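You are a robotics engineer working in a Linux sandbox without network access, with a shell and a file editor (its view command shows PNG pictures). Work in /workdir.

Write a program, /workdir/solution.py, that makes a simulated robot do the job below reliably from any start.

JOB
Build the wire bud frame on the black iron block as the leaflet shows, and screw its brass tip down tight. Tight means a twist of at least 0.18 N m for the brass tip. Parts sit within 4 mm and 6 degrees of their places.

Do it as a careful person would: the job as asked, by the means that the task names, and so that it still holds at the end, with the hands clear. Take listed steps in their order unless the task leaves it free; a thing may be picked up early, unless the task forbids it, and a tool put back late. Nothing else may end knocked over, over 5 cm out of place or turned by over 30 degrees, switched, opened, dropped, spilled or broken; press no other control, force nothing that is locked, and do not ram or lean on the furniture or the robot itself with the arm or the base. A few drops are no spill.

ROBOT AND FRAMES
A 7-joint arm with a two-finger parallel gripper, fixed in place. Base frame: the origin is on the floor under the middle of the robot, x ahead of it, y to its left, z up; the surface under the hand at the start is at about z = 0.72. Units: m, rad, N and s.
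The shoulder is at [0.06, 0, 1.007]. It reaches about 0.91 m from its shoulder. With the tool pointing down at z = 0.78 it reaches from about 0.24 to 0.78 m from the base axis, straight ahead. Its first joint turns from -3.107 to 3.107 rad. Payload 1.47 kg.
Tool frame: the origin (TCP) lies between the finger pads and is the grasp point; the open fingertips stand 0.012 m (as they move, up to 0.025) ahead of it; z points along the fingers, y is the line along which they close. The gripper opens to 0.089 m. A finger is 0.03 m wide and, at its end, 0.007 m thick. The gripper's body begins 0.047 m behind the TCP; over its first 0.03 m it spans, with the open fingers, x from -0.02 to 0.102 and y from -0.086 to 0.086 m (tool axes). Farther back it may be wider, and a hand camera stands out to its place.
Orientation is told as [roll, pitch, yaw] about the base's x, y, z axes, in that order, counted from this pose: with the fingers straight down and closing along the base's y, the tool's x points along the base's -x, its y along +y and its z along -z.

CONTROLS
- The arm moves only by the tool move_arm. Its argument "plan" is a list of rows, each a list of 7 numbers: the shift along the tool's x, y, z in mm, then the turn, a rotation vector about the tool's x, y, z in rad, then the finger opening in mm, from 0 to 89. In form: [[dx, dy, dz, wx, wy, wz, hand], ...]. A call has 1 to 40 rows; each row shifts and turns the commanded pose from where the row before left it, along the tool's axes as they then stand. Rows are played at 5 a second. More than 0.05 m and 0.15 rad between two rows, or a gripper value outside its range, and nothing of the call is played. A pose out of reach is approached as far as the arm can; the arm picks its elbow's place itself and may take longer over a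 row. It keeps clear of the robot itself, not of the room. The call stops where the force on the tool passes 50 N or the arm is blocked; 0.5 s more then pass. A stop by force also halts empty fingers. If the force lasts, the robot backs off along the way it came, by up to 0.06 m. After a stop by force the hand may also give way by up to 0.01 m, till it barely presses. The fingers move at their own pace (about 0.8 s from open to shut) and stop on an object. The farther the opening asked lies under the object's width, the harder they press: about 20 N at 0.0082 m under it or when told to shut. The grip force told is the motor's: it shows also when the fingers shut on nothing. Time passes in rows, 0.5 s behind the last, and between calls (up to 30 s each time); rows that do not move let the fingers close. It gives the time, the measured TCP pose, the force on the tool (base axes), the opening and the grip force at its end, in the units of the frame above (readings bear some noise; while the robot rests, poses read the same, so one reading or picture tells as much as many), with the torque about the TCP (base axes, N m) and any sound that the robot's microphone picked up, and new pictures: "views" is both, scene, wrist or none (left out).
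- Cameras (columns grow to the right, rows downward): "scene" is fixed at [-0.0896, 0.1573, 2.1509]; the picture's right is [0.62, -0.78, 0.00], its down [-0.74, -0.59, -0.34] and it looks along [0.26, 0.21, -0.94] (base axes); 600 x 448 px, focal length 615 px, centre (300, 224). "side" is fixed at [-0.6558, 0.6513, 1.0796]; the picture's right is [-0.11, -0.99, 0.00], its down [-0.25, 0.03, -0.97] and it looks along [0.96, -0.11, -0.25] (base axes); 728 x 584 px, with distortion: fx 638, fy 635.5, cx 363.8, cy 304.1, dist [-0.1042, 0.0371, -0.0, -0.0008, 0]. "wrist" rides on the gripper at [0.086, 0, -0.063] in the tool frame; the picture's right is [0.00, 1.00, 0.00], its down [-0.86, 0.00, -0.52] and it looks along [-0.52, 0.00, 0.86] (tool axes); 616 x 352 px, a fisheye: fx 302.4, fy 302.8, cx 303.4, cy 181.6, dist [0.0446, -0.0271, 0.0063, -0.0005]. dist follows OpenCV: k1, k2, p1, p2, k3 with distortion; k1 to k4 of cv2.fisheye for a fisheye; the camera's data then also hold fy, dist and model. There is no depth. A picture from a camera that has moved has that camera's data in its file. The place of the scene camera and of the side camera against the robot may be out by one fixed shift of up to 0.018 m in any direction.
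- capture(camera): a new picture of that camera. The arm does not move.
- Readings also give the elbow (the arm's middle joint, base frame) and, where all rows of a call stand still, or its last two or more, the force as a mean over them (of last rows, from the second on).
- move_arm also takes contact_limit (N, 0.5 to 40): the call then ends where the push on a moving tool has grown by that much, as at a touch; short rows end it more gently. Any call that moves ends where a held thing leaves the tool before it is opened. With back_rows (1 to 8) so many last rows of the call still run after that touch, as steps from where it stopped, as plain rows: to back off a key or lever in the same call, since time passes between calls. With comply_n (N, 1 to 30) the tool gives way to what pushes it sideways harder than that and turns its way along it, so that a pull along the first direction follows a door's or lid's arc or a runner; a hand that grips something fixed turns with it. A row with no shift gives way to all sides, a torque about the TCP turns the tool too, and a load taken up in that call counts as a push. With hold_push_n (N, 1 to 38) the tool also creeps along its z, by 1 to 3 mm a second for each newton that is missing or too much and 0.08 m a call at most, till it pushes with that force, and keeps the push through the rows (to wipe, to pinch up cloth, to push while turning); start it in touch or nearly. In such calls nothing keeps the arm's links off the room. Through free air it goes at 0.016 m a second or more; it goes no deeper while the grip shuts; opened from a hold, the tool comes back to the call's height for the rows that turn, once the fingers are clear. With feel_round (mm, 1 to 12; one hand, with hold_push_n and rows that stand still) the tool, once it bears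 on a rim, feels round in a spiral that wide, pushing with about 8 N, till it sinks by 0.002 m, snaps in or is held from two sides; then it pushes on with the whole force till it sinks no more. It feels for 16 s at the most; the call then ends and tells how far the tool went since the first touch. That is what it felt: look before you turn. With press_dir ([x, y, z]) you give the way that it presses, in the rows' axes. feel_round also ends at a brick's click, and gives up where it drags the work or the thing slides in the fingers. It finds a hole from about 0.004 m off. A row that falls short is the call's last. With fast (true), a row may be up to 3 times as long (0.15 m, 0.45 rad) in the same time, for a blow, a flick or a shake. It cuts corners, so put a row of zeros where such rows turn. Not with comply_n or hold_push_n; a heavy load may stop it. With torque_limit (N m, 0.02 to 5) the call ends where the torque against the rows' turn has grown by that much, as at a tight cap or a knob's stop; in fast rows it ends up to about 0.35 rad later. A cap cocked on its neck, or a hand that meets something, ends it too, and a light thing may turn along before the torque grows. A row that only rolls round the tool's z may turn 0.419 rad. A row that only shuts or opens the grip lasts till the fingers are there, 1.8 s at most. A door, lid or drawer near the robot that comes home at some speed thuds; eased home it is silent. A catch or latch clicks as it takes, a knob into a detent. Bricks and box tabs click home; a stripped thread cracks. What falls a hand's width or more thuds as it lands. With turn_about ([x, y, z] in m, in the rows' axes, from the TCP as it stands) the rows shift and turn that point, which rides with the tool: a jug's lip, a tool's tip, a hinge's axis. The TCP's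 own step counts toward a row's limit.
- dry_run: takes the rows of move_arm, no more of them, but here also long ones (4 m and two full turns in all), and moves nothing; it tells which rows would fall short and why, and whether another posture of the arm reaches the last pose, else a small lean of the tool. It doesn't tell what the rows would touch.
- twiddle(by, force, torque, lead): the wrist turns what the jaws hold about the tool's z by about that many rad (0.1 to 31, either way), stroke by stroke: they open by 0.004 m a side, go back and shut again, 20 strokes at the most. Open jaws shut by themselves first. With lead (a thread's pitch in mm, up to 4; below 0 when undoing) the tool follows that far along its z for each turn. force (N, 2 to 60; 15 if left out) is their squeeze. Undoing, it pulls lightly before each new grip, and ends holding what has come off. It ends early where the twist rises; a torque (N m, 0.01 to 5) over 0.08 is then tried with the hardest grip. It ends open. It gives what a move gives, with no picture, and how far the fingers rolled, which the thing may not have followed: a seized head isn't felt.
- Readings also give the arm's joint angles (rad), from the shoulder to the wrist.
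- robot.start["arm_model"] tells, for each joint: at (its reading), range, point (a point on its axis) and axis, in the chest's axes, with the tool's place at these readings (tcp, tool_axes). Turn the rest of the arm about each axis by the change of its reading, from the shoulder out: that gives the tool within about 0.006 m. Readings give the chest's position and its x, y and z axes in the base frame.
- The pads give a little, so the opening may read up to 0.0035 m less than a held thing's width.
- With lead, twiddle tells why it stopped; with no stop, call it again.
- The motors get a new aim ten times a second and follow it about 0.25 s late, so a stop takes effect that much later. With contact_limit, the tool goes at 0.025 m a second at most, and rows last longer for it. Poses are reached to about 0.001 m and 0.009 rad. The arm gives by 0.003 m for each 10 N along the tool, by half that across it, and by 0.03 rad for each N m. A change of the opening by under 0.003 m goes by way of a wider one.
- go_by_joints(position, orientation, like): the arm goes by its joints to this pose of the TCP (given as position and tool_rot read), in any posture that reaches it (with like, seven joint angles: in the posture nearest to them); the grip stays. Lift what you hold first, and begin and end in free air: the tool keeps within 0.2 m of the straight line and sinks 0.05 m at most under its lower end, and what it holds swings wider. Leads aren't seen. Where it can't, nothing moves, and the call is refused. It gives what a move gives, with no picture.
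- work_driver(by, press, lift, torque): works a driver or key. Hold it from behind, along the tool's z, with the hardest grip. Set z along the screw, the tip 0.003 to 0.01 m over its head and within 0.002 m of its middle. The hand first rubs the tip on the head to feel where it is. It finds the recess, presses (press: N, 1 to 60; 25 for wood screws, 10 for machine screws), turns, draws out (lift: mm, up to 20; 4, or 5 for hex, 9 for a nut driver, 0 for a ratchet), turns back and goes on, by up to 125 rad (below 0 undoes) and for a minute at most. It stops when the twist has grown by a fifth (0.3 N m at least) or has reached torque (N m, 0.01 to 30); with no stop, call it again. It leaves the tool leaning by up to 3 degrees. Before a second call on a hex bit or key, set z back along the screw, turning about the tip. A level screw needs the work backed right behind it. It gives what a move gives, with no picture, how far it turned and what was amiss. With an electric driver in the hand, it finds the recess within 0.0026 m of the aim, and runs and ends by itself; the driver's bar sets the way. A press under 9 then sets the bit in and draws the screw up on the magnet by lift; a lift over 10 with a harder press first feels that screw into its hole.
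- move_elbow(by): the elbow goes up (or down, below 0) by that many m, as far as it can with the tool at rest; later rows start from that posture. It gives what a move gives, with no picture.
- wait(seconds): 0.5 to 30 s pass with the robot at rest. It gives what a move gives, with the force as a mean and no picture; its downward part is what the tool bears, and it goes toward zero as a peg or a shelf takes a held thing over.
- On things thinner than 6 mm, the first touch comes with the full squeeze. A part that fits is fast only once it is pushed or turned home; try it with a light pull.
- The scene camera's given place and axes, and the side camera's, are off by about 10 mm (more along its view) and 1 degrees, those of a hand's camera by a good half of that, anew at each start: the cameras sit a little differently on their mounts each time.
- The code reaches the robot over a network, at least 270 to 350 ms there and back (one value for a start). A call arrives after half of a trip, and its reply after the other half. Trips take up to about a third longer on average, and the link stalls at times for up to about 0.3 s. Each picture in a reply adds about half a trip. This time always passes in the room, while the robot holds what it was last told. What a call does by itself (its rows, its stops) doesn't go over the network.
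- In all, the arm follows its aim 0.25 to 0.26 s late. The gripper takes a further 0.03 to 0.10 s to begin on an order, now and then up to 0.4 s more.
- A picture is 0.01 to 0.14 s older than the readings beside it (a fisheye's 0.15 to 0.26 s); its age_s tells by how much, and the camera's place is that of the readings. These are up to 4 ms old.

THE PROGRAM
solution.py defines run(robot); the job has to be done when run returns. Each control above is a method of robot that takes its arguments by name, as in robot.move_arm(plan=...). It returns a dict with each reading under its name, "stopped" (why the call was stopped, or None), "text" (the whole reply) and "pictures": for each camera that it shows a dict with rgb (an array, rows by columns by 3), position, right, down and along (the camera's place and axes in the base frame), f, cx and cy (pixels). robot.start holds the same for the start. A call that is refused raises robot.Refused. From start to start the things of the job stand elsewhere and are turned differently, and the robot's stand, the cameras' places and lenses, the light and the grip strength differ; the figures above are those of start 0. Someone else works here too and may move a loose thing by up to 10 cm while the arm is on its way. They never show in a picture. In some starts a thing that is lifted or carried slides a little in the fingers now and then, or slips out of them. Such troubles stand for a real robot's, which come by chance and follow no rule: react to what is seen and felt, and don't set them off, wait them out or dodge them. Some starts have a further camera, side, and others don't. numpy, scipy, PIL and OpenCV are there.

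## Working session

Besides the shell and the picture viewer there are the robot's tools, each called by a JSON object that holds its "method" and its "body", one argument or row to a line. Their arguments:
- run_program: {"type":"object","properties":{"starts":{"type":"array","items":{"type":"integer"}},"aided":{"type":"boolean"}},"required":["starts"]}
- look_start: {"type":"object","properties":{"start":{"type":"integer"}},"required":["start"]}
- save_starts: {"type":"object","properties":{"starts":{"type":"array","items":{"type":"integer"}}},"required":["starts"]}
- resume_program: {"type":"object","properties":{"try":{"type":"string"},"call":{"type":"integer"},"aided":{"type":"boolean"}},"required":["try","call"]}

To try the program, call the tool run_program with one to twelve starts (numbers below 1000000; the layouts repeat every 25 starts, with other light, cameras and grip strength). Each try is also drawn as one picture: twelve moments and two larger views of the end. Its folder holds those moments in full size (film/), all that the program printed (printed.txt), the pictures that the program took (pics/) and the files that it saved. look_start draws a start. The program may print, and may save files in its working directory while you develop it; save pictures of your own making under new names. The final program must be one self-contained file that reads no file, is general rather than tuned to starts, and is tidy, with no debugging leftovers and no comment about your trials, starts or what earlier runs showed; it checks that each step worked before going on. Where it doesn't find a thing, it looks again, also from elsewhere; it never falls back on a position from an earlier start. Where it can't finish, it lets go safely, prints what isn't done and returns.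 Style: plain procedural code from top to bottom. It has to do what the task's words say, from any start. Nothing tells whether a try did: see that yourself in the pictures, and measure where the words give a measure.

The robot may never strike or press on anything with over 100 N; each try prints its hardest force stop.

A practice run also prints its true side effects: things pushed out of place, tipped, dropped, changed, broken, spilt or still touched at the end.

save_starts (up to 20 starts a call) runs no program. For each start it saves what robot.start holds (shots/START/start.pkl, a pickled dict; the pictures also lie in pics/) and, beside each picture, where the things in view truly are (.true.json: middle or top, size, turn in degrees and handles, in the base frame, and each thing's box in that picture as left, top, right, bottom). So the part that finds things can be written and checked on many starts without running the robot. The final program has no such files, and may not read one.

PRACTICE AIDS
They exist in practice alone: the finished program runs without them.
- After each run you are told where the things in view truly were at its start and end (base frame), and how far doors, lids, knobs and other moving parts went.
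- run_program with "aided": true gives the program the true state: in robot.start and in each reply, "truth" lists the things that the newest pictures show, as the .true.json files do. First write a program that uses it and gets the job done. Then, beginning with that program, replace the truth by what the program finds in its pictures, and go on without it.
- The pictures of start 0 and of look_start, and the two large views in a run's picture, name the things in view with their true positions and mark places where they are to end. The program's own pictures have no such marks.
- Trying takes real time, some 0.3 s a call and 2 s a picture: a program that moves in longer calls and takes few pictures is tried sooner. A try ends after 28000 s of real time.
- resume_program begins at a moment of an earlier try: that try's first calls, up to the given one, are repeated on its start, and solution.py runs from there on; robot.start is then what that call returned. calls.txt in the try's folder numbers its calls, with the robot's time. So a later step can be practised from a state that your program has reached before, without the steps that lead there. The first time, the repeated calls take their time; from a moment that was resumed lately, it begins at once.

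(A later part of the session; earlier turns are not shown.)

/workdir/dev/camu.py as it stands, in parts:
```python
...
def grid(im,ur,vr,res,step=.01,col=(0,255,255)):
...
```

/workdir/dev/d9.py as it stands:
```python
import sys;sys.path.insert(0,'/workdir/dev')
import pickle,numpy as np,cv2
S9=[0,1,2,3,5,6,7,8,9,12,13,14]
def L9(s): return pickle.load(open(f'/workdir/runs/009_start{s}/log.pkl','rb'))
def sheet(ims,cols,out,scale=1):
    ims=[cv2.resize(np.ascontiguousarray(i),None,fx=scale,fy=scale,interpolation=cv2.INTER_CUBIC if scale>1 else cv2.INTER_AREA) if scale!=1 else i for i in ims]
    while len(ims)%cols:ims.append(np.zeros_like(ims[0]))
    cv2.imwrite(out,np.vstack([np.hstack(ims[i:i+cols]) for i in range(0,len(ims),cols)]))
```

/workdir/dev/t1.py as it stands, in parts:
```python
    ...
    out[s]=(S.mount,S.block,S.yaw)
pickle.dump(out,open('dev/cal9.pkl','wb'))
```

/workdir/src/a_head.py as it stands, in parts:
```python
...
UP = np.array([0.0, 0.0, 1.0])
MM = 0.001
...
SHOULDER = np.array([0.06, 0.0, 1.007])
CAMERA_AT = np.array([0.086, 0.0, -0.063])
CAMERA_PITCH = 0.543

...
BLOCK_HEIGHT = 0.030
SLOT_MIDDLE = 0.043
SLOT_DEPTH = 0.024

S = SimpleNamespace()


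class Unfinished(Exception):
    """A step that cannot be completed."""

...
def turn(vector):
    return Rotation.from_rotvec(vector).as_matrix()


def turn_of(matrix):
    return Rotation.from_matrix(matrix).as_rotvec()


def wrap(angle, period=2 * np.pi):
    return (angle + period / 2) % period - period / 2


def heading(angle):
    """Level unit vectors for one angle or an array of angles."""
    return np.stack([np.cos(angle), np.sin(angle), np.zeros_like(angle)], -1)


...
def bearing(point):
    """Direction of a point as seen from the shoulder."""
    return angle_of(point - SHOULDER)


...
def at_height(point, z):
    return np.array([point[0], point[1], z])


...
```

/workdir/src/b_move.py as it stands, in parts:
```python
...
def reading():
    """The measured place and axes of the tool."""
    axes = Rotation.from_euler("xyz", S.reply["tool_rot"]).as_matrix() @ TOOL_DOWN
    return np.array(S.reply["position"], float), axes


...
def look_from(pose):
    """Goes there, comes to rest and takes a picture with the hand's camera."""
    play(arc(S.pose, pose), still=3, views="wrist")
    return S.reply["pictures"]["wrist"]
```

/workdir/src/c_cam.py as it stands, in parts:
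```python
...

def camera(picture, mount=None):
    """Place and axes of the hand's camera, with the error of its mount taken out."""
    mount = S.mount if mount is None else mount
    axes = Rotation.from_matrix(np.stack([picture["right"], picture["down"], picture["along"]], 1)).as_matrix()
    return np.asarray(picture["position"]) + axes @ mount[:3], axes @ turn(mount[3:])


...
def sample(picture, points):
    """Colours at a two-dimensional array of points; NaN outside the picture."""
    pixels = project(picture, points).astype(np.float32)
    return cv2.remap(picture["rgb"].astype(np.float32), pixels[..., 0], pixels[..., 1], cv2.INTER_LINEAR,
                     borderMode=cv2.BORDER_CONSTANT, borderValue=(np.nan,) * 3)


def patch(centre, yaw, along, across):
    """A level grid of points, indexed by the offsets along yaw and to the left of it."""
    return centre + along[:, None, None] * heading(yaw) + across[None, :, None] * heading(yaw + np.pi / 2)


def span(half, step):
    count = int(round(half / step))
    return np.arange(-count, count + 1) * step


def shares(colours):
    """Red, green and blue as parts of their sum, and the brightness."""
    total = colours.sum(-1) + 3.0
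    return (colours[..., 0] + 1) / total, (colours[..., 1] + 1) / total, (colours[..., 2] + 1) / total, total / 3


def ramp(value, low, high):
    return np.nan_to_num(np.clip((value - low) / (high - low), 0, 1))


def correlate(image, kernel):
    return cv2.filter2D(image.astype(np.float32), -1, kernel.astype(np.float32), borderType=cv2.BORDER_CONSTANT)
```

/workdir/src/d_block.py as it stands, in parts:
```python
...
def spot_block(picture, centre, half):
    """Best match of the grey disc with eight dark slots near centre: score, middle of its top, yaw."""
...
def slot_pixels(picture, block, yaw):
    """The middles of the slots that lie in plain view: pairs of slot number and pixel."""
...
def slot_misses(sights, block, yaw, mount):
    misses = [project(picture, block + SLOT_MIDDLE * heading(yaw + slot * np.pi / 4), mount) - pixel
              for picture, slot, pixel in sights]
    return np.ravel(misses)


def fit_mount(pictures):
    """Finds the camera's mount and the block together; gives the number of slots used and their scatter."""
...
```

{"method": "run_program", "body": {
  "starts": [1,3,13,21],
  "aided": true
}}

```text
start 1: the program ran to its end; ended at 109 s after 67 calls; force stops 0; side effects: none; picture: runs/010_start1/film.png
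truly, at the start (base frame, m): iron block middle [0.463, 0.337, 0.848], turned -54.0 degrees; wire rib middle [0.348, 0.447, 0.846], turned 44.0 degrees; wire rib middle [0.319, 0.477, 0.846], turned 44.0 degrees; wire rib middle [0.29, 0.507, 0.846], turned 44.0 degrees; wire rib middle [0.261, 0.537, 0.846], turned 44.0 degrees; wire rib middle [0.57, 0.233, 0.846], turned 43.0 degrees; wire rib middle [0.599, 0.202, 0.846], turned 43.0 degrees; wire rib middle [0.627, 0.171, 0.846], turned 43.0 degrees; wire rib middle [0.656, 0.14, 0.846], turned 43.0 degrees; woven wire band middle [0.184, 0.627, 0.74], turned -46.0 degrees; large twisted hoop middle [0.741, 0.061, 0.744], turned -47.0 degrees; small twisted hoop middle [0.184, 0.627, 0.744], turned -46.0 degrees; crown cup middle [0.734, 0.068, 0.74], turned -47.0 degrees; brass tip middle [0.751, 0.338, 0.738], turned -162.0 degrees; long piece of binding wire middle [0.469, 0.533, 0.721]; parts board middle [0.687, 0.119, 0.733], turned -47.0 degrees
truly, at the end (base frame, m): iron block middle [0.463, 0.337, 0.848], turned -54.0 degrees; wire rib middle [0.348, 0.447, 0.846], turned 44.0 degrees; wire rib middle [0.319, 0.477, 0.846], turned 44.0 degrees; wire rib middle [0.29, 0.507, 0.846], turned 44.0 degrees; wire rib middle [0.261, 0.537, 0.846], turned 44.0 degrees; wire rib middle [0.57, 0.233, 0.846], turned 43.0 degrees; wire rib middle [0.599, 0.202, 0.846], turned 43.0 degrees; wire rib middle [0.627, 0.171, 0.846], turned 43.0 degrees; wire rib middle [0.656, 0.14, 0.846], turned 43.0 degrees; woven wire band middle [0.184, 0.627, 0.74], turned -46.0 degrees; large twisted hoop middle [0.741, 0.061, 0.744], turned -47.0 degrees; small twisted hoop middle [0.184, 0.627, 0.744], turned -46.0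 degrees; crown cup middle [0.734, 0.068, 0.74], turned -47.0 degrees; brass tip middle [0.751, 0.338, 0.738], turned -162.0 degrees; long piece of binding wire middle [0.469, 0.533, 0.721]; leaflet middle [0.613, 0.593, 0.853], turned -50.0 degrees

start 3: the program ran to its end; ended at 112 s after 67 calls; force stops 0; side effects: none; picture: runs/010_start3/film.png
truly, at the start (base frame, m): iron block middle [0.298, 0.452, 0.848], turned -138.0 degrees; wire rib middle [0.23, 0.587, 0.846], turned 45.0 degrees; wire rib middle [0.2, 0.616, 0.846], turned 45.0 degrees; wire rib middle [0.171, 0.646, 0.846], turned 45.0 degrees; wire rib middle [0.141, 0.676, 0.846], turned 45.0 degrees; wire rib middle [0.41, 0.385, 0.846], turned 45.0 degrees; wire rib middle [0.44, 0.355, 0.846], turned 45.0 degrees; wire rib middle [0.469, 0.325, 0.846], turned 45.0 degrees; wire rib middle [0.499, 0.295, 0.846], turned 45.0 degrees; woven wire band middle [0.064, 0.765, 0.74], turned -45.0 degrees; large twisted hoop middle [0.587, 0.218, 0.744], turned -45.0 degrees; small twisted hoop middle [0.064, 0.765, 0.744], turned -45.0 degrees; crown cup middle [0.507, 0.455, 0.738], turned 151.0 degrees; brass tip middle [0.763, 0.152, 0.738], turned 43.0 degrees; parts board middle [0.127, 0.701, 0.733], turned -45.0 degrees
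truly, at the end (base frame, m): iron block middle [0.298, 0.452, 0.848], turned -138.0 degrees; wire rib middle [0.23, 0.587, 0.846], turned 45.0 degrees; wire rib middle [0.2, 0.616, 0.846], turned 45.0 degrees; wire rib middle [0.171, 0.646, 0.846], turned 45.0 degrees; wire rib middle [0.141, 0.676, 0.846], turned 45.0 degrees; wire rib middle [0.41, 0.385, 0.846], turned 45.0 degrees; wire rib middle [0.44, 0.355, 0.846], turned 45.0 degrees; wire rib middle [0.469, 0.325, 0.846], turned 45.0 degrees; wire rib middle [0.499, 0.295, 0.846], turned 45.0 degrees; woven wire band middle [0.064, 0.765, 0.74], turned -45.0 degrees; large twisted hoop middle [0.587, 0.218, 0.744], turned -45.0 degrees; small twisted hoop middle [0.064, 0.765, 0.744], turned -45.0 degrees; crown cup middle [0.507, 0.455, 0.738], turned 151.0 degrees; brass tip middle [0.763, 0.152, 0.738], turned 43.0 degrees; long piece of binding wire middle [0.328, 0.674, 0.721]; parts board middle [0.53, 0.275, 0.733], turned -45.0 degrees

start 13: the program ran to its end; ended at 108 s after 67 calls; force stops 0; side effects: none; picture: runs/010_start13/film.png
truly, at the start (base frame, m): iron block middle [0.698, -0.005, 0.848], turned -90.0 degrees; wire rib middle [0.649, 0.165, 0.846], turned 0.0 degrees; wire rib middle [0.649, 0.207, 0.846], turned 0.0 degrees; wire rib middle [0.649, 0.249, 0.846], turned 0.0 degrees; wire rib middle [0.649, 0.291, 0.846], turned 0.0 degrees; wire rib middle [0.671, -0.118, 0.846], turned 0.0 degrees; wire rib middle [0.671, -0.16, 0.846], turned 0.0 degrees; wire rib middle [0.671, -0.202, 0.846], turned 0.0 degrees; wire rib middle [0.671, -0.244, 0.846], turned 0.0 degrees; woven wire band middle [0.658, 0.409, 0.74], turned -90.0 degrees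; large twisted hoop middle [0.679, -0.36, 0.744], turned -90.0 degrees; small twisted hoop middle [0.658, 0.409, 0.744], turned -90.0 degrees; crown cup middle [0.772, -0.214, 0.74], turned 102.0 degrees; brass tip middle [0.564, -0.352, 0.738], turned 146.0 degrees; parts board middle [0.679, -0.28, 0.733], turned -90.0 degrees; wire S-hook middle [0.86, -0.26, 0.722], turned 25.0 degrees
truly, at the end (base frame, m): iron block middle [0.698, -0.005, 0.848], turned -90.0 degrees; wire rib middle [0.649, 0.165, 0.846], turned 0.0 degrees; wire rib middle [0.649, 0.207, 0.846], turned 0.0 degrees; wire rib middle [0.649, 0.249, 0.846], turned 0.0 degrees; wire rib middle [0.649, 0.291, 0.846], turned 0.0 degrees; wire rib middle [0.671, -0.118, 0.846], turned 0.0 degrees; wire rib middle [0.671, -0.16, 0.846], turned 0.0 degrees; wire rib middle [0.671, -0.202, 0.846], turned 0.0 degrees; wire rib middle [0.671, -0.244, 0.846], turned 0.0 degrees; woven wire band middle [0.658, 0.409, 0.74], turned -90.0 degrees; large twisted hoop middle [0.679, -0.36, 0.744], turned -90.0 degrees; small twisted hoop middle [0.658, 0.409, 0.744], turned -90.0 degrees; crown cup middle [0.772, -0.214, 0.74], turned 102.0 degrees; brass tip middle [0.564, -0.352, 0.738], turned 146.0 degrees; leaflet middle [0.937, 0.05, 0.853], turned -89.0 degrees; long piece of binding wire middle [0.809, 0.145, 0.721]

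start 21: the program ran to its end; ended at 109 s after 67 calls; force stops 0; side effects: none; picture: runs/010_start21/film.png
truly, at the start (base frame, m): iron block middle [0.562, -0.07, 0.848], turned -90.0 degrees; wire rib middle [0.521, 0.056, 0.846], turned 0.0 degrees; wire rib middle [0.521, 0.098, 0.846], turned 0.0 degrees; wire rib middle [0.521, 0.14, 0.846], turned 0.0 degrees; wire rib middle [0.521, 0.182, 0.846], turned 0.0 degrees; wire rib middle [0.518, -0.226, 0.846], turned 1.0 degrees; wire rib middle [0.519, -0.268, 0.846], turned 1.0 degrees; wire rib middle [0.519, -0.31, 0.846], turned 1.0 degrees; wire rib middle [0.52, -0.352, 0.846], turned 1.0 degrees; woven wire band middle [0.529, 0.3, 0.74], turned -90.0 degrees; large twisted hoop middle [0.529, -0.468, 0.744], turned -89.0 degrees; small twisted hoop middle [0.529, 0.3, 0.744], turned -90.0 degrees; crown cup middle [0.425, -0.188, 0.736], turned -133.0 degrees; brass tip middle [0.395, -0.465, 0.738], turned -174.0 degrees
truly, at the end (base frame, m): iron block middle [0.562, -0.07, 0.848], turned -90.0 degrees; wire rib middle [0.521, 0.056, 0.846], turned 0.0 degrees; wire rib middle [0.521, 0.098, 0.846], turned 0.0 degrees; wire rib middle [0.521, 0.14, 0.846], turned 0.0 degrees; wire rib middle [0.521, 0.182, 0.846], turned 0.0 degrees; wire rib middle [0.518, -0.226, 0.846], turned 1.0 degrees; wire rib middle [0.519, -0.268, 0.846], turned 1.0 degrees; wire rib middle [0.519, -0.31, 0.846], turned 1.0 degrees; wire rib middle [0.52, -0.352, 0.846], turned 1.0 degrees; woven wire band middle [0.529, 0.3, 0.74], turned -90.0 degrees; large twisted hoop middle [0.529, -0.468, 0.744], turned -89.0 degrees; small twisted hoop middle [0.529, 0.3, 0.744], turned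 -90.0 degrees; crown cup middle [0.425, -0.188, 0.736], turned -133.0 degrees; brass tip middle [0.395, -0.465, 0.738], turned -174.0 degrees; leaflet middle [0.782, -0.05, 0.853], turned -90.0 degrees; long piece of binding wire middle [0.659, 0.045, 0.721]
```

```bash
cd /workdir; cat > dev/lib.py <<'E'
import sys,time,glob,pickle;sys.path.insert(0,'/workdir/dev')
from d9 import *
for f in sorted(glob.glob('/workdir/src/*.py')):exec(compile(open(f).read(),f,'exec'))
np.set_printoptions(precision=2,suppress=True,linewidth=200)
def load(n,s): return pickle.load(open(f'/workdir/runs/{n:03d}_start{s}/log.pkl','rb'))
def rd(r): S.reply=r; return reading()
def tru(r,name,near=None):
    T=[t for t in (r.get('truth') or []) if t['name']==name]
    if near is not None:T.sort(key=lambda t:np.linalg.norm(np.array(t['centre'][:2])-near[:2]))
    return T[0] if T else None
def bgr(p): return np.ascontiguousarray(p['rgb'][...,::-1])
def note(*a): pass
E
cat > /tmp/a.py <<'E'
exec(open('dev/lib.py').read())
for s in (1,3,13,21):
    L=load(10,s);print('==',s,open(f'runs/010_start{s}/notes.txt').read().strip())
    for tags in (('cal',),('cap',),('still',),('still','tilt')):
        P=[r['pictures']['wrist'] for r in L if r['tag'] in tags and r['pictures']]
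        st=L[-1]['state'];S.mount=np.zeros(6);S.block=st['block'];S.yaw=st['yaw']
        n,sd=fit_mount(P);tb=tru(L[4],'iron block')
        print(tags,n,round(sd,2),S.mount*1000,(S.block-at_height(tb['centre'],.75))*1000,round(np.degrees(wrap(S.yaw-np.radians(tb['yaw']),np.pi/4)),2))
    for tg in ('sx','sr'):
        i0=[i for i,r in enumerate(L) if r['tag']==tg][0];P0,R0=L[i0]['state']['pose'];o=[]
        for i,r in enumerate(L):
            if r['tag']==tg:
                p,R=rd(r);o.append(np.r_[R0.T@(p-P0),turn_of(R0.T@R)]*1000)
        if s<5:print(tg);print(np.round(np.array(o).T[[0,1,3,4]],1))
    for r in L[-2:]:print(r['joint angles'],r['elbow'],r['tool_rot'],r['time_s'],r['stopped'],'out of' in r['text'])
E
python3 /tmp/a.py
```

```text
== 1 [3|7] 0.184 [0.46 0.34 0.75]
('cal',) 33 0.12 [ 2.1  -4.43  2.77  0.16 10.02  3.53] [-1.01  0.11 -6.65] -0.07
('cap',) 33 0.12 [ 2.57 -4.36  2.72  0.22  8.9   3.11] [-1.06  0.12 -6.54] -0.05
('still',) 33 0.13 [ 2.35 -5.59  4.29 -0.53  9.41  3.43] [-1.04  0.13 -8.43] -0.06
('still', 'tilt') 48 0.2 [ 1.72 -1.01 -2.46  0.73 10.93  4.53] [-1.1   0.13 -0.36] -0.07
sx
[[0.1 0.2 0.1 0.3 0.3 0.3 0.2 0.2 0.2 0.4 0.4 0.4 0.4 0.4 0.4 0.2 0.3 0.4 0.3 0.3]
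 [1.1 1.1 1.1 2.  2.  2.  3.2 3.2 3.2 4.  4.  4.  4.  4.  4.  2.9 3.  2.2 2.2 2.2]
 [5.  5.  5.  5.  5.  5.  5.  5.  5.  5.  5.  5.  5.  5.  5.  5.  5.  5.  5.  5. ]
 [3.  3.  3.  3.  3.  3.  3.  3.  3.  3.  3.  3.  3.  3.  3.  3.  3.  3.  3.  3. ]]
sr
[[ 0.3  0.3  0.3  0.3  0.2  0.2  0.2  0.3  0.2  0.3  0.3  0.3  0.3  0.3  0.3  0.3  0.2  0.2  0.2  0.2  0.3  0.2  0.2  0.2]
 [ 1.   1.   1.   1.   1.1  1.1  1.1  1.1  1.1  1.3  1.2  1.2  1.2  1.2  1.2  1.2  1.   1.1  1.1  1.1  1.   1.   1.   1. ]
 [ 5.   5.   5.   5.  14.  14.  14.  14.  14.  23.  23.  23.  23.  23.  23.  23.  14.  14.  14.  14.   5.   5.   5.   5. ]
 [ 3.   3.   3.   3.   3.   3.   3.   3.   3.   4.   2.   2.   2.   2.   2.   2.   3.   3.   3.   3.   4.   4.   4.   4. ]]
[-0.684, 0.101, 1.449, 1.843, -0.108, 1.29, -3.054] [0.12, 0.0163, 1.2959] [-0.004, 0.002, 0.707] 107.2 None False
[-0.728, 0.36, 1.63, 1.836, -0.368, 1.34, -3.061] [0.1695, -0.0252, 1.281] [0.002, -0.003, 0.913] 109.1 None False
== 3 [3|7] 0.313 [0.3  0.46 0.75]
('cal',) 34 0.13 [  2.5    0.98  -2.66 -17.59   2.03   2.84] [ 0.75 -0.08  4.5 ] -0.36
('cap',) 33 0.14 [  2.54   1.98  -4.   -17.17   1.76   3.2 ] [ 0.76 -0.13  6.01] -0.38
('still',) 33 0.14 [  2.56   2.93  -5.44 -16.88   1.76   3.02] [ 0.78 -0.12  7.64] -0.38
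('still', 'tilt') 49 0.14 [  3.66  -1.69   1.43 -18.26  -0.96   0.51] [ 0.9  -0.09 -0.39] -0.27
sx
[[-0.8 -0.4 -0.5 -0.5 -0.2 -0.2 -0.2 -0.2  0.1  0.  -0.   0.3  0.4  0.4  0.   0.   0.  -0.3 -0.3 -0.3]
 [ 1.   1.7  1.8  1.8  2.8  2.7  2.7  2.7  3.7  3.6  3.7  4.5  4.4  4.4  3.6  3.6  3.6  2.6  2.6  2.6]
 [ 3.   3.   3.   3.   3.   3.   3.   3.   3.   3.   3.   3.   3.   3.   3.   3.   3.   3.   3.   3. ]
 [ 4.   4.   4.   4.   4.   4.   4.   4.   4.   4.   4.   4.   4.   4.   4.   4.   4.   4.   4.   4. ]]
sr
[[-0.5 -0.5 -0.4  0.6  0.5  0.6  0.6  0.6  0.7 -0.6  0.8  0.7  0.7  0.7 -0.3 -0.2  0.9  0.8 -0.5 -0.4 -0.4 -0.4 -0.4 -0.4]
 [ 0.5  0.5  0.6  0.3  0.5  0.5  0.5  0.5  0.7  0.9  0.5  0.5  0.5  0.5  0.7  0.6  0.5  0.6  0.7  0.6  0.6  0.5  0.5  0.5]
 [ 3.   3.   3.   3.  12.  12.  12.  12.  21.  21.  21.  21.  21.  21.  21.  21.  12.  12.  12.  12.  12.   4.   4.   4. ]
 [ 4.   4.   4.   4.   2.   2.   2.   2.   0.   0.   0.   0.   0.   0.   0.   0.   2.   2.   2.   2.   2.   3.   3.   3. ]]
[-0.274, 0.745, 1.799, 1.827, -0.721, 1.529, -2.597] [0.2576, -0.0002, 1.2295] [0.004, -0.002, 1.093] 109.5 None False
[-0.257, 0.801, 1.822, 1.826, -0.768, 1.566, -2.761] [0.2661, 0.0007, 1.2197] [0.003, -0.002, 1.288] 111.4 None False
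== 13 [3|7] 0.272 [ 0.7  -0.01  0.75]
('cal',) 31 0.13 [  1.53   1.51  -3.66   4.79 -11.75   3.53] [-0.62 -0.5  -0.48] -0.16
('cap',) 30 0.11 [ 0.45  1.68 -3.54  5.54 -8.9   4.73] [-0.59 -0.4  -0.69] -0.17
('still',) 31 0.12 [  1.4    1.69  -3.03   6.12 -11.34   3.57] [-0.57 -0.42 -1.17] -0.15
('still', 'tilt') 46 0.14 [ 0.55  1.01 -3.52  3.22 -9.08  4.85] [-0.54 -0.41 -0.24] -0.18
[-0.543, 0.511, 0.754, 1.311, -0.349, 1.452, -2.944] [0.231, -0.0581, 1.2444] [-0.005, 0.0, -0.009] 106.5 None False
[-0.681, 0.604, 1.007, 1.299, -0.504, 1.503, -3.061] [0.2371, -0.0866, 1.2304] [-0.002, 0.002, 0.194] 108.3 None False
== 21 [3|6] 0.270 [ 0.56 -0.06  0.75]
('cal',) 31 0.13 [ 1.94  7.92 -7.61 13.17  7.96  4.08] [-0.88  0.34  8.17] 0.1
('cap',) 31 0.11 [ 1.16  5.41 -2.98 13.93  9.75  5.55] [-0.91  0.35  2.73] 0.05
('still',) 31 0.11 [ 1.4   4.92 -2.46 13.53  9.08  5.61] [-0.94  0.35  2.05] 0.04
('still', 'tilt') 46 0.12 [-1.13  3.29  0.06 13.17 15.58  9.48] [-0.93  0.37 -0.89] -0.02
[1.602, -0.796, -1.269, 1.876, -0.747, 1.56, -2.559] [0.1163, -0.1972, 1.2223] [0.004, 0.0, -0.123] 106.6 None False
[1.621, -0.834, -1.258, 1.873, -0.778, 1.588, -2.738] [0.1198, -0.2026, 1.2162] [0.004, 0.0, 0.077] 108.4 None False
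```

```bash
cd /workdir; cat > dev/cal9.py <<'E'
exec(open('dev/lib.py').read())
out={}
for s in S9:
    L=L9(s);S.mount=np.zeros(6)
    tb=tru(L[0],'iron block');b=at_height(tb['centre'],.75)
    P=[r['pictures']['wrist'] for r in L[:5]]
    _,S.block,S.yaw=spot_block(P[0],b,.2)
    guesses=[spot_block(p,S.block,.11)[1:] for p in P]
    for it in range(3):
        sights=[]
        for p,(bl,y) in zip(P,guesses):sights+=[(p,*q) for q in slot_pixels(p,bl,S.yaw+wrap(y-S.yaw,np.pi/4))]
        f=least_squares(lambda x:np.r_[slot_misses(sights,x[6:9],x[9],x[:6]),x[:6]*30,(x[8]-.7497)*1e4],np.r_[S.mount,S.block,S.yaw],x_scale=MM,loss='soft_l1',f_scale=.3)
        S.mount,S.block,S.yaw=f.x[:6],f.x[6:9],f.x[9];guesses=[(S.block,S.yaw)]*5
    out[s]=(S.mount,S.block,S.yaw);print(s,S.mount*1e3,f.fun.std())
    # bias
    A=[];B=[]
    for r in L[:17]:
        p,R=rd(r);c=r['pictures']['wrist'];A.append(np.c_[R,np.eye(3)]);B.append(c['position']-p)
    x=np.linalg.lstsq(np.vstack(A),np.concatenate(B),rcond=None)[0]
    Rc=[turn_of(rd(r)[1].T@np.stack([r['pictures']['wrist'][k] for k in('right','down','along')],1)) for r in L[:17]]
    print('   ',x*1e3,(S.block-b)*1e3,np.mean(Rc,0)*1e3,np.std(Rc,0)*1e3)
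pickle.dump(out,open('dev/cal9.pkl','wb'))
E
python3 dev/cal9.py
cat > /tmp/a.py <<'E'
exec(open('dev/lib.py').read())
from camu import grid
C=pickle.load(open('dev/cal9.pkl','rb'))
ims=[]
for s,i,nm,off,z in ((7,5,'woven wire band',-.09,.729),(7,11,'large twisted hoop',.08,.729),(7,5,'woven wire band',-.09,.747),(7,11,'large twisted hoop',.08,.745)):
    L=L9(s);S.mount=C[s][0];t=tru(L[i],nm);a=np.radians(t['yaw']+90)
    c=at_height(t['centre']+off*heading(a+np.pi/2),z)
    im=np.nan_to_num(sample(L[i]['pictures']['wrist'],patch(c,a,span(.12,.0005)[::-1],span(.22,.0005)[::-1])))[...,::-1]
    ims.append(grid(np.clip(im*1.5,0,255).astype(np.uint8),(-.22,.22),(-.12,.12),.0005,.01))
sheet(ims,2,'v/a.png')
E
python3 /tmp/a.py
```

```text
0 [ 2.72 -2.84  4.01 -0.52  6.72 -2.54] 0.18179164420239255
    [ 86.22   0.09 -62.76   0.5   -0.77  -0.01] [ 0.09 -0.01 -0.3 ] [-424.07 -426.13 1528.25] [1.63 1.49 0.71]
1 [ 2.48 -2.3  -2.63 -1.8  11.54 -9.53] 0.29780351140530964
    [ 86.22  -0.06 -63.17  -1.06  -0.1   -0.42] [-0.72  0.33 -0.3 ] [-425.72 -425.78 1529.19] [0.78 0.69 0.55]
2 [  3.6   -0.17  -9.95 -14.54  -0.73  -1.76] 0.19373264826914485
    [ 86.14   0.01 -62.91  -0.48  -0.5    0.03] [-0.85  0.49 -0.3 ] [-426.16 -427.16 1528.88] [1.02 1.13 0.56]
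3 [  1.9   -0.74  -0.61 -16.58   4.47  -3.78] 0.2589526417753603
    [ 86.2    0.09 -63.12   0.44   0.49  -0.22] [ 0.48  0.   -0.3 ] [-425.97 -425.9  1528.11] [0.53 0.79 0.67]
5 [-6.29 -3.21 -7.01 -6.78 12.64  2.26] 0.253605084132366
    [ 86.21   0.06 -63.76   0.21  -0.76  -0.88] [ 0.17 -0.4  -0.3 ] [-425.86 -425.98 1529.27] [0.85 0.57 0.64]
6 [-1.12  3.2   3.98 -0.06 -0.21  1.58] 0.18614067839706067
    [ 86.16   0.02 -62.81   0.94  -0.08  -0.07] [ 1.   -0.27 -0.3 ] [-426.29 -425.27 1529.3 ] [1.29 0.77 0.63]
7 [ 0.25  1.5   7.73 -8.71 -1.06 10.59] 0.23267367722312823
    [ 86.22  -0.03 -63.23   0.67   0.4   -0.45] [ 1.19  0.64 -0.3 ] [-425.55 -425.95 1528.59] [0.52 0.82 0.68]
8 [-0.7   0.1  -4.36  2.18 -0.26  4.11] 0.30919253628855786
    [ 86.16  -0.05 -62.82   0.56  -0.93  -0.05] [-0.08 -1.63 -0.3 ] [-426.22 -427.01 1527.76] [1.23 1.18 0.64]
9 [ 0.62 -2.38 -3.8   5.47  8.16 -6.96] 0.222567875146127
    [ 86.19   0.   -62.47  -0.45   0.52   0.42] [-0.27  0.62 -0.3 ] [-425.83 -425.5  1528.18] [0.61 0.48 0.69]
12 [ -3.57   0.64  -6.63  -3.57  -4.89 -16.16] 0.26158233564607647
    [ 86.17   0.01 -63.37  -0.76  -0.67  -0.65] [-0.98 -1.65 -0.3 ] [-426.34 -424.8  1528.17] [1.08 1.06 0.55]
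13 [-1.45  1.93 -4.77  5.34 -4.91 12.05] 0.22387675499471082
    [ 86.22  -0.01 -62.65  -0.35  -0.67   0.13] [-0.55 -0.27 -0.3 ] [-426.32 -425.72 1528.16] [0.67 0.99 0.65]
14 [-7.41 -2.91 -0.94 -7.04  3.97 -3.97] 0.2375791522026215
    [ 86.15   0.01 -62.82   0.86   0.24  -0.03] [ 0.6  0.3 -0.3] [-426.01 -426.29 1529.48] [0.69 0.59 0.62]
```

View /workdir/v/a.png

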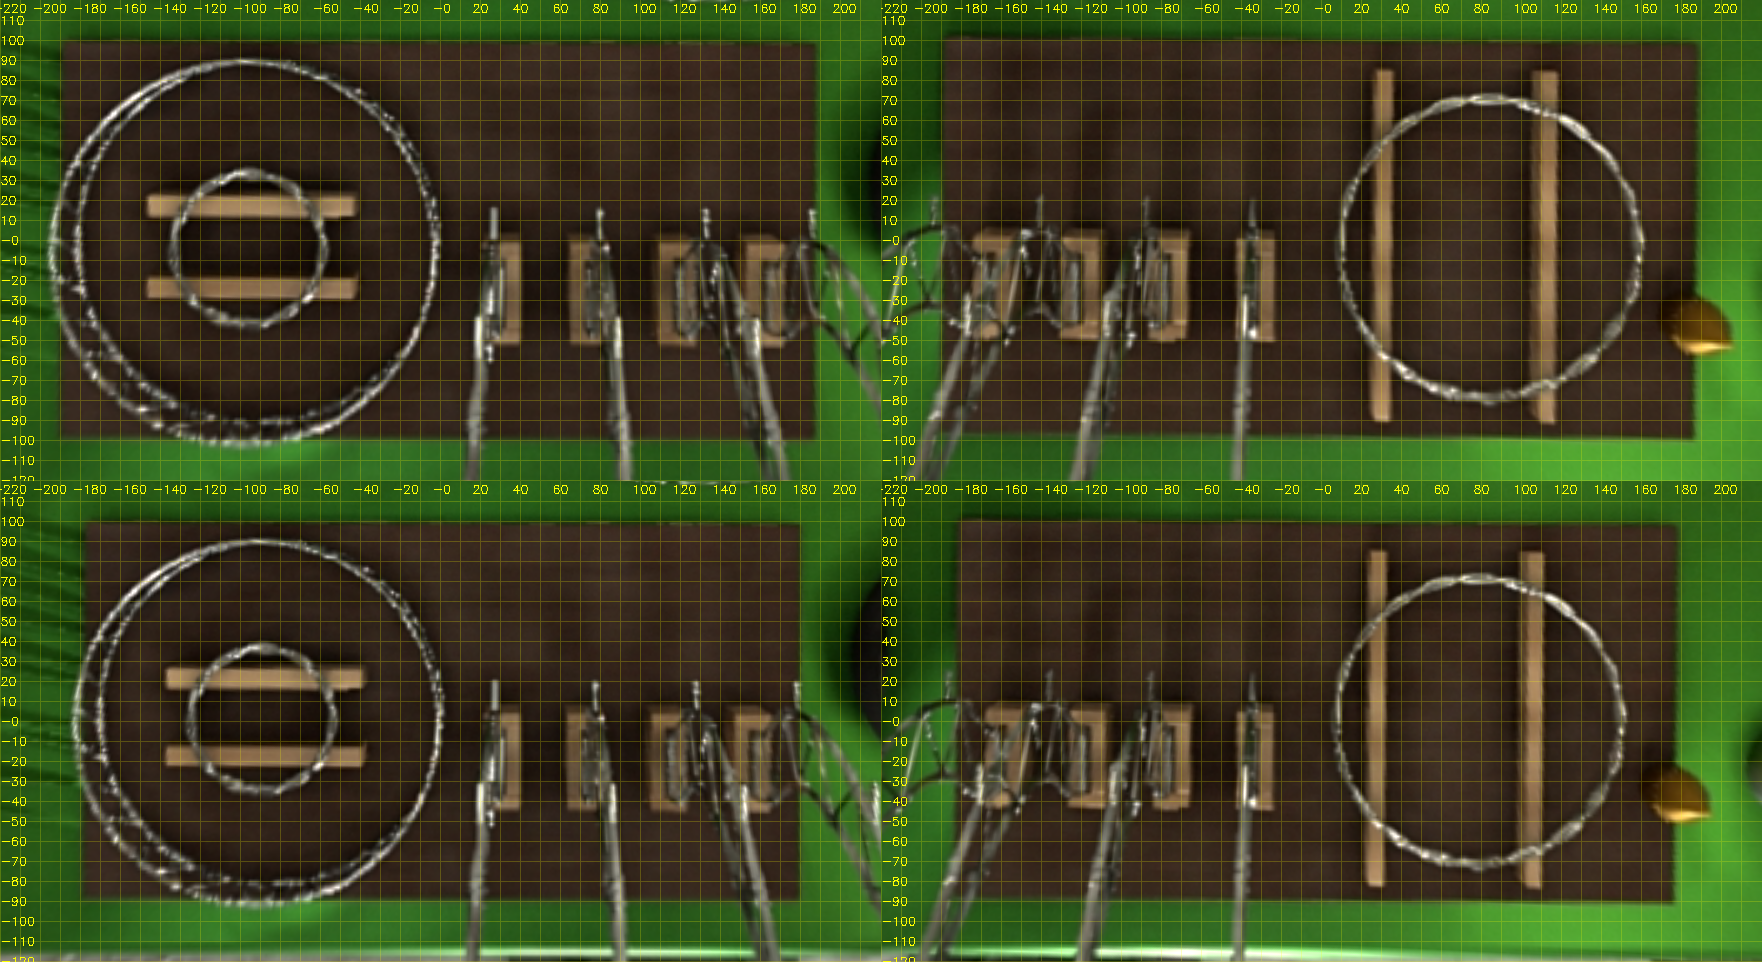

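```bash
cd /workdir; python3 - <<'E'
s=open('src/c_cam.py').read()
s=s.replace('''    return np.asarray(picture["position"]) + axes @ mount[:3], axes @ turn(mount[3:])''','''    return picture["tool"] + axes @ (CAMERA_AT @ CAMERA_AXES + mount[:3]), axes @ turn(mount[3:])''')
s=s.replace('''def camera(picture''','''def wrist_picture():
    """The newest picture of the hand's camera, tied to the tool's measured place."""
    return dict(S.reply["pictures"]["wrist"], tool=reading()[0])


def camera(picture''')
open('src/c_cam.py','w').write(s)
s=open('src/b_move.py').read()
s=s.replace('''    return S.reply["pictures"]["wrist"]''','''    return wrist_picture()''')
open('src/b_move.py','w').write(s)
s=open('src/a_head.py').read()
s=s.replace('''CAMERA_AT = np.array([0.086, 0.0, -0.063])
CAMERA_PITCH = 0.543''','''CAMERA_AT = np.array([0.0862, 0.0, -0.0628])
CAMERA_AXES = np.array([[0.0, -0.856, -0.517], [1.0, 0.0, 0.0], [0.0, -0.517, 0.856]])''')
s=s.replace('''SLOT_DEPTH = 0.024
''','''SLOT_DEPTH = 0.024

# The two parts boards: half sizes and places, away from the robot and toward the block.
BOARD_HEIGHT = 0.009
BOARD_HALF = np.array([0.100, 0.190])
HOLDERS = [(-0.020, 0.158), (-0.020, 0.116), (-0.020, 0.074), (-0.020, 0.032)]
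''')
open('src/a_head.py','w').write(s)
s=open('dev/lib.py').read()
s+='''def pic(r): S.reply=r; return wrist_picture()
'''
open('dev/lib.py','w').write(s)
s=open('dev/cal9.py').read()
s=s.replace("P=[r['pictures']['wrist'] for r in L[:5]]","P=[pic(r) for r in L[:5]]").replace("print('   ',x*1e3,(S.block-b)*1e3,np.mean(Rc,0)*1e3,np.std(Rc,0)*1e3)","print('   ',(S.block-b)*1e3)")
open('dev/cal9.py','w').write(s)
E
python3 dev/cal9.py | paste - -
cat > src/e_board.py <<'E'

# ---------------------------------------------------------------- seeing the boards

def table_height():
    return S.block[2] - BLOCK_HEIGHT


def cloth_and_wood(colours):
    """How much each colour looks like the green cloth, and like the brown of a board."""
    red, green, blue, light = shares(colours)
    return ramp(green - red, 0.04, 0.12), ramp(red - green, 0.01, 0.04) * ramp(light, 150, 110)


def spot_board(picture, side):
    """Best match of a brown board on the cloth, left (1) or right (-1) of the block: score, middle, yaw."""
    step = 4 * MM
    centre = at_height(S.block, table_height() + BOARD_HEIGHT)
    x, y = np.meshgrid(span(0.115, step), span(0.205, step), indexing="ij")
    outside = np.maximum(np.abs(x) - BOARD_HALF[0], np.abs(y) - BOARD_HALF[1])
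    inner, border = (outside < -0.002) * np.where(outside > -0.02, 3.0, 1.0), 1.0 * (outside > 0.002)
    best = (0.0, centre, 0.0)
    for yaw in bearing(S.block) + span(0.8, 0.04):
        points = patch(centre + side * 0.33 * heading(yaw + np.pi / 2), yaw, span(0.26, step), span(0.36, step))
        cloth, wood = cloth_and_wood(sample(picture, points))
        score = correlate(wood - cloth, inner / inner.sum()).clip(0) * correlate(cloth, border / border.sum())
        peak = np.unravel_index(score.argmax(), score.shape)
        if score[peak] > best[0]:
            best = (float(score[peak]), points[peak], yaw)
    return best


def board_edges(picture, centre, yaw, reach):
    """Points on the board's upper edges, where they stand against the cloth, each with its side's number."""
    steps = span(reach, 0.5 * MM)
    eye = camera(picture)[0]
    found = []
    for side in range(4):
        outward = heading(yaw + side * np.pi / 2)
        middle = centre + BOARD_HALF[side % 2] * outward
        if (eye - middle) @ outward > 0:
            continue
        points = patch(middle, yaw + side * np.pi / 2, steps, span(BOARD_HALF[1 - side % 2] - 0.01, 0.005))
        for row, colours in zip(points.swapaxes(0, 1), sample(picture, points).swapaxes(0, 1)):
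            inner, outer = colours[:4].mean(0), colours[-4:].mean(0)
            if np.isnan(colours).any() or cloth_and_wood(inner)[1] < 0.5 or cloth_and_wood(outer)[0] < 0.9:
                continue
            tint = colours[:, 1] - colours[:, 0]
            share = (tint - tint[:4].mean()) / (tint[-4:].mean() - tint[:4].mean())
            within = (1 - ramp(share, 0.2, 0.8)).mean()
            found.append((side, row[0] + (row[-1] - row[0]) * within))
    return found


def fit_board(pictures, centre, yaw):
    """Fits the board's outline: its middle, its yaw and the number of edge points that agree."""
    agreeing = 0
    for reach in (0.014, 0.006, 0.005):
        edges = [edge for picture in pictures for edge in board_edges(picture, centre, yaw, reach)]
        if len(edges) < 20:
            return centre, yaw, 0
        sides, points = np.array([edge[0] for edge in edges]), np.array([edge[1] for edge in edges])

        def misses(x):
            outward = heading(x[2] + sides * np.pi / 2)
            edge = ((points - np.r_[x[:2], 0]) * outward).sum(1) - BOARD_HALF[sides % 2] - x[3]
            return np.r_[edge, 0.1 * (x[:2] - centre[:2]), 0.3 * x[3]]

        fit = least_squares(misses, [*centre[:2], yaw, 0], x_scale=MM, loss="soft_l1", f_scale=0.3 * MM)
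        centre, yaw = at_height(fit.x, centre[2]), fit.x[2]
        agreeing = int((np.abs(fit.fun) < MM).sum())
        S.dbg = fit.x[3]*1000, np.median(abs(fit.fun))*1000
    return centre, yaw, agreeing

E
cat > /tmp/a.py <<'E'
exec(open('dev/lib.py').read())
C=pickle.load(open('dev/cal9.pkl','rb'))
for s in S9:
    L=L9(s);S.mount,S.block,S.yaw=C[s]
    for side,i,nm,off,js in ((1,5,'woven wire band',-.09,(5,6,7,8)),(-1,11,'large twisted hoop',.08,(11,12,9,10))):
        t=tru(L[i],nm);a=np.radians(t['yaw']+90);c=at_height(t['centre']+off*heading(a+np.pi/2),.729)
        Q=turn(-UP*a);o=[]
        for j in (2,3,i):
            t0=time.time();sc,cc,y=spot_board(pic(L[j]),side);o.append(f'{sc:.2f}/{np.linalg.norm(cc-c)*1e3:.0f}/{np.degrees(y-a):.0f}')
        for j in js:
            c2,y2,n=fit_board([pic(L[j])],cc,y);o.append(f'{(Q@(c2-c))[:2]*1e3} {np.degrees(y2-a):.2f} n{n} {S.dbg[0]:.1f} {S.dbg[1]:.2f}|')
        print(s,side,*o)
E
python3 /tmp/a.py
```

```text
0 [ 2.62 -2.97  4.12 -0.71  7.63 -4.63] 0.2066642001384968	    [-0.28  0.56 -0.3 ]
1 [ 2.17 -2.23 -2.45 -1.46 11.84 -8.15] 0.28814779717206934	    [ 0.34  0.43 -0.3 ]
2 [  3.77   0.12 -10.3  -14.17  -1.74  -0.53] 0.17671611762954997	    [-0.27  0.87 -0.3 ]
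3 [  2.28  -0.38  -0.31 -15.65   3.54  -2.96] 0.21114021454903825	    [ 0.07 -0.56 -0.3 ]
5 [-6.39 -3.49 -6.51 -7.45 13.28  2.25] 0.24769544351386316	    [ 0.13  0.39 -0.3 ]
6 [-0.99  3.19  4.03 -0.12 -0.47  1.3 ] 0.17942534982796282	    [-0.03 -0.11 -0.3 ]
7 [-0.08  1.12  7.57 -9.85  0.01  9.4 ] 0.22126874121284923	    [ 0.65  0.26 -0.3 ]
8 [-0.84  0.37 -4.26  2.89 -0.09  4.66] 0.3312606462442757	    [-0.44 -0.65 -0.3 ]
9 [ 0.39 -2.07 -4.11  5.76  9.26 -7.34] 0.23499682580030773	    [ 0.1   0.18 -0.3 ]
12 [ -3.16   1.12  -6.84  -2.72  -6.24 -13.51] 0.28225654714571735	    [-0.29 -1.   -0.3 ]
13 [-1.69  1.98 -4.93  5.31 -3.88  9.83] 0.23859003069512977	    [-0.14  0.46 -0.3 ]
14 [-7.37 -2.87 -0.45 -7.02  3.85 -4.97] 0.2609831721594053	    [-0.24  0.08 -0.3 ]
0 1 0.15/4/1 0.06/1/-1 0.75/1/1 [0.29 0.91] 0.33 n170 0.3 0.15| [0.79 1.2 ] 0.31 n178 -0.2 0.11| [-0.16  0.41] 0.31 n100 0.0 0.19| [-1.73  0.72] 0.33 n118 -0.3 0.09|
0 -1 0.53/6/0 0.52/6/0 0.79/4/0 [0.94 1.28] 0.55 n125 -0.3 0.12| [-1.22  1.39] 0.49 n90 0.0 0.10| [2.3  1.95] 0.54 n122 -0.0 0.08| [1.39 1.49] 0.54 n120 0.1 0.11|
1 1 0.24/4/0 0.02/8/3 0.74/2/0 [ 1.22 -0.51] 0.76 n91 -0.0 0.10| [ 3.25 -0.43] 0.69 n149 -0.1 0.14| [0.93 0.95] 0.76 n100 -0.1 0.16| [-0.75  0.96] 0.80 n122 0.2 0.12|
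1 -1 0.59/6/1 0.45/6/1 0.77/2/1 [ 1.62 -0.2 ] 0.75 n125 0.3 0.11| [-3.54 -1.7 ] 0.29 n180 -0.1 0.08| [2.18 1.39] 0.67 n103 -0.5 0.12| [1.12 0.96] 0.77 n120 -0.4 0.14|
2 1 0.50/1/-0 0.03/3/-0 0.83/3/-0 [-0.99  1.34] 0.20 n110 0.4 0.11| [ 0.32 -0.52] 0.07 n185 0.5 0.17| [-0.83  0.92] 0.07 n118 0.2 0.11| [-1.16  0.81] 0.09 n143 0.0 0.09|
2 -1 0.82/2/0 0.45/6/0 0.84/2/0 [0.08 0.19] 0.23 n200 0.2 0.11| [-0.28  0.74] 0.18 n188 -0.2 0.06| [-0.11  0.26] 0.11 n129 0.5 0.14| [-1.01 -0.37] 0.04 n123 -0.0 0.12|
3 1 0.04/6/1 0.10/3/1 0.75/3/1 [-0.99  1.37] 0.41 n173 0.3 0.14| [ 0.9  -0.09] 0.18 n171 0.6 0.18| [-0.4  -1.79] 0.12 n109 0.1 0.10| [-0.78 -1.39] 0.14 n122 0.2 0.13|
3 -1 0.50/3/1 0.41/3/1 0.73/3/1 [1.21 0.29] 0.31 n127 0.2 0.12| [-0.17  1.73] 0.10 n84 0.0 0.09| [2.16 0.41] 0.12 n162 0.7 0.31| [ 1.38 -0.6 ] 0.13 n127 0.6 0.09|
5 1 0.14/7/-1 0.07/7/-1 0.75/3/-1 [0.61 0.16] 0.25 n182 0.1 0.11| [ 1.02 -1.06] 0.12 n181 0.2 0.15| [ 0.07 -0.88] 0.12 n111 -0.3 0.15| [ 1.18 -0.42] 0.08 n137 -0.2 0.13|
5 -1 0.67/2/-1 0.39/2/-1 0.78/4/-1 [0.33 0.34] -0.60 n183 -0.1 0.09| [2.03 1.89] -0.54 n175 0.2 0.09| [-0.3   0.21] -0.61 n173 0.3 0.26| [0.33 0.22] -0.49 n138 0.1 0.11|
6 1 0.42/2/-1 0.02/11/3 0.80/2/1 [-1.44  0.88] 0.35 n187 0.4 0.13| [ 0.92 -1.91] 0.05 n190 0.7 0.21| [-0.94 -0.2 ] 0.07 n110 0.1 0.11| [-1.26 -0.25] -0.05 n132 0.0 0.13|
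6 -1 0.74/3/-0 0.44/4/-0 0.82/3/-0 [ 1.99 -0.57] 0.07 n203 0.5 0.16| [-0.61 -0.92] -0.10 n180 0.2 0.07| [ 2.38 -1.73] -0.13 n161 0.7 0.30| [ 1.36 -1.17] -0.01 n125 0.6 0.09|
7 1 0.40/5/-1 0.02/3/-1 0.83/4/-1 [-1.53  0.88] -0.05 n105 -0.8 0.13| [ 0.27 -1.32] -0.44 n185 0.0 0.17| [-0.26 -0.29] -0.47 n104 -0.7 0.19| [ 1.98 -2.62] -0.60 n119 -0.6 0.13|
7 -1 0.83/2/-1 0.49/7/-1 0.85/2/-1 [0.39 0.85] -0.40 n197 -0.5 0.19| [ 1.75 -0.78] -0.54 n176 -0.4 0.09| [-1.92 -3.21] -0.75 n148 0.1 0.10| [-1.91 -2.87] -0.63 n115 -0.9 0.10|
8 1 0.74/1/0 0.02/1/0 0.79/1/0 [-1.46  1.43] 0.99 n115 0.9 0.11| [ 1.46 -1.3 ] 0.61 n185 0.7 0.19| [-0.21  0.65] 0.72 n114 0.8 0.15| [-0.75 -0.52] 0.64 n139 0.6 0.15|
8 -1 0.79/4/-0 0.44/2/-0 0.83/2/-0 [ 0.67 -1.33] 0.41 n206 0.5 0.17| [-2.54  0.51] 0.45 n178 -0.0 0.07| [ 1.4  -0.16] 0.33 n154 0.8 0.24| [1.19 0.49] 0.48 n134 1.0 0.13|
9 1 0.13/4/-0 0.05/1/-0 0.79/1/-0 [-0.21 -0.2 ] 0.31 n181 0.0 0.11| [-0.26 -0.68] 0.13 n192 0.1 0.11| [ 0.14 -3.16] -0.05 n194 0.1 0.14| [-0.32 -0.44] -0.02 n136 -0.3 0.17|
9 -1 0.73/2/1 0.52/2/1 0.80/2/1 [ 0.64 -0.39] -0.11 n122 0.1 0.09| [ 0.89 -0.66] -0.16 n194 -0.1 0.12| [-0.02 -0.44] -0.13 n165 0.2 0.17| [0.5  0.27] -0.05 n129 0.1 0.08|
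12 1 0.62/3/-0 0.00/472/-55 0.77/2/-0 [ 0.41 -0.42] 0.66 n105 0.3 0.10| [0.38 1.19] 0.84 n108 -0.0 0.11| [ 0.4 -0.3] 0.62 n102 0.3 0.09| [-0.4  -0.39] 0.59 n131 0.2 0.10|
12 -1 0.78/2/1 0.51/3/1 0.82/2/1 [ 1.81 -0.29] 0.28 n203 0.1 0.20| [-2.07 -0.51] 0.14 n166 -0.4 0.08| [1.75 0.27] 0.13 n160 0.5 0.22| [-0.21 -0.83] 0.20 n130 -0.0 0.11|
13 1 0.18/3/-0 0.00/12/4 0.63/4/-0 [-1.13  0.7 ] -0.24 n171 0.5 0.12| [-0.61 -1.71] -0.45 n172 0.5 0.22| [-0.95 -1.16] -0.50 n103 0.0 0.22| [-0.31 -0.94] -0.61 n119 -0.4 0.14|
13 -1 0.56/2/-0 0.32/2/-0 0.73/3/-0 [ 0.16 -1.55] -0.21 n181 0.3 0.16| [1.16 0.53] -0.20 n168 0.0 0.09| [ 0.85 -1.07] -0.31 n154 0.7 0.38| [-0.42 -3.35] -0.39 n122 0.5 0.08|
14 1 0.50/4/1 0.02/1/1 0.78/1/1 [-1.19  1.82] 0.48 n105 0.1 0.13| [ 0.39 -0.12] 0.25 n102 0.1 0.11| [ 0.89 -0.77] -0.04 n105 0.3 0.11| [ 0.33 -0.3 ] 0.05 n126 0.1 0.12|
14 -1 0.71/3/-1 0.48/1/-1 0.77/1/-1 [-0.35 -0.13] 0.26 n124 0.3 0.11| [0.07 1.2 ] 0.08 n184 0.3 0.13| [-1.09  0.85] 0.13 n134 -0.1 0.10| [-0.18  0.42] 0.33 n127 0.0 0.10|
```

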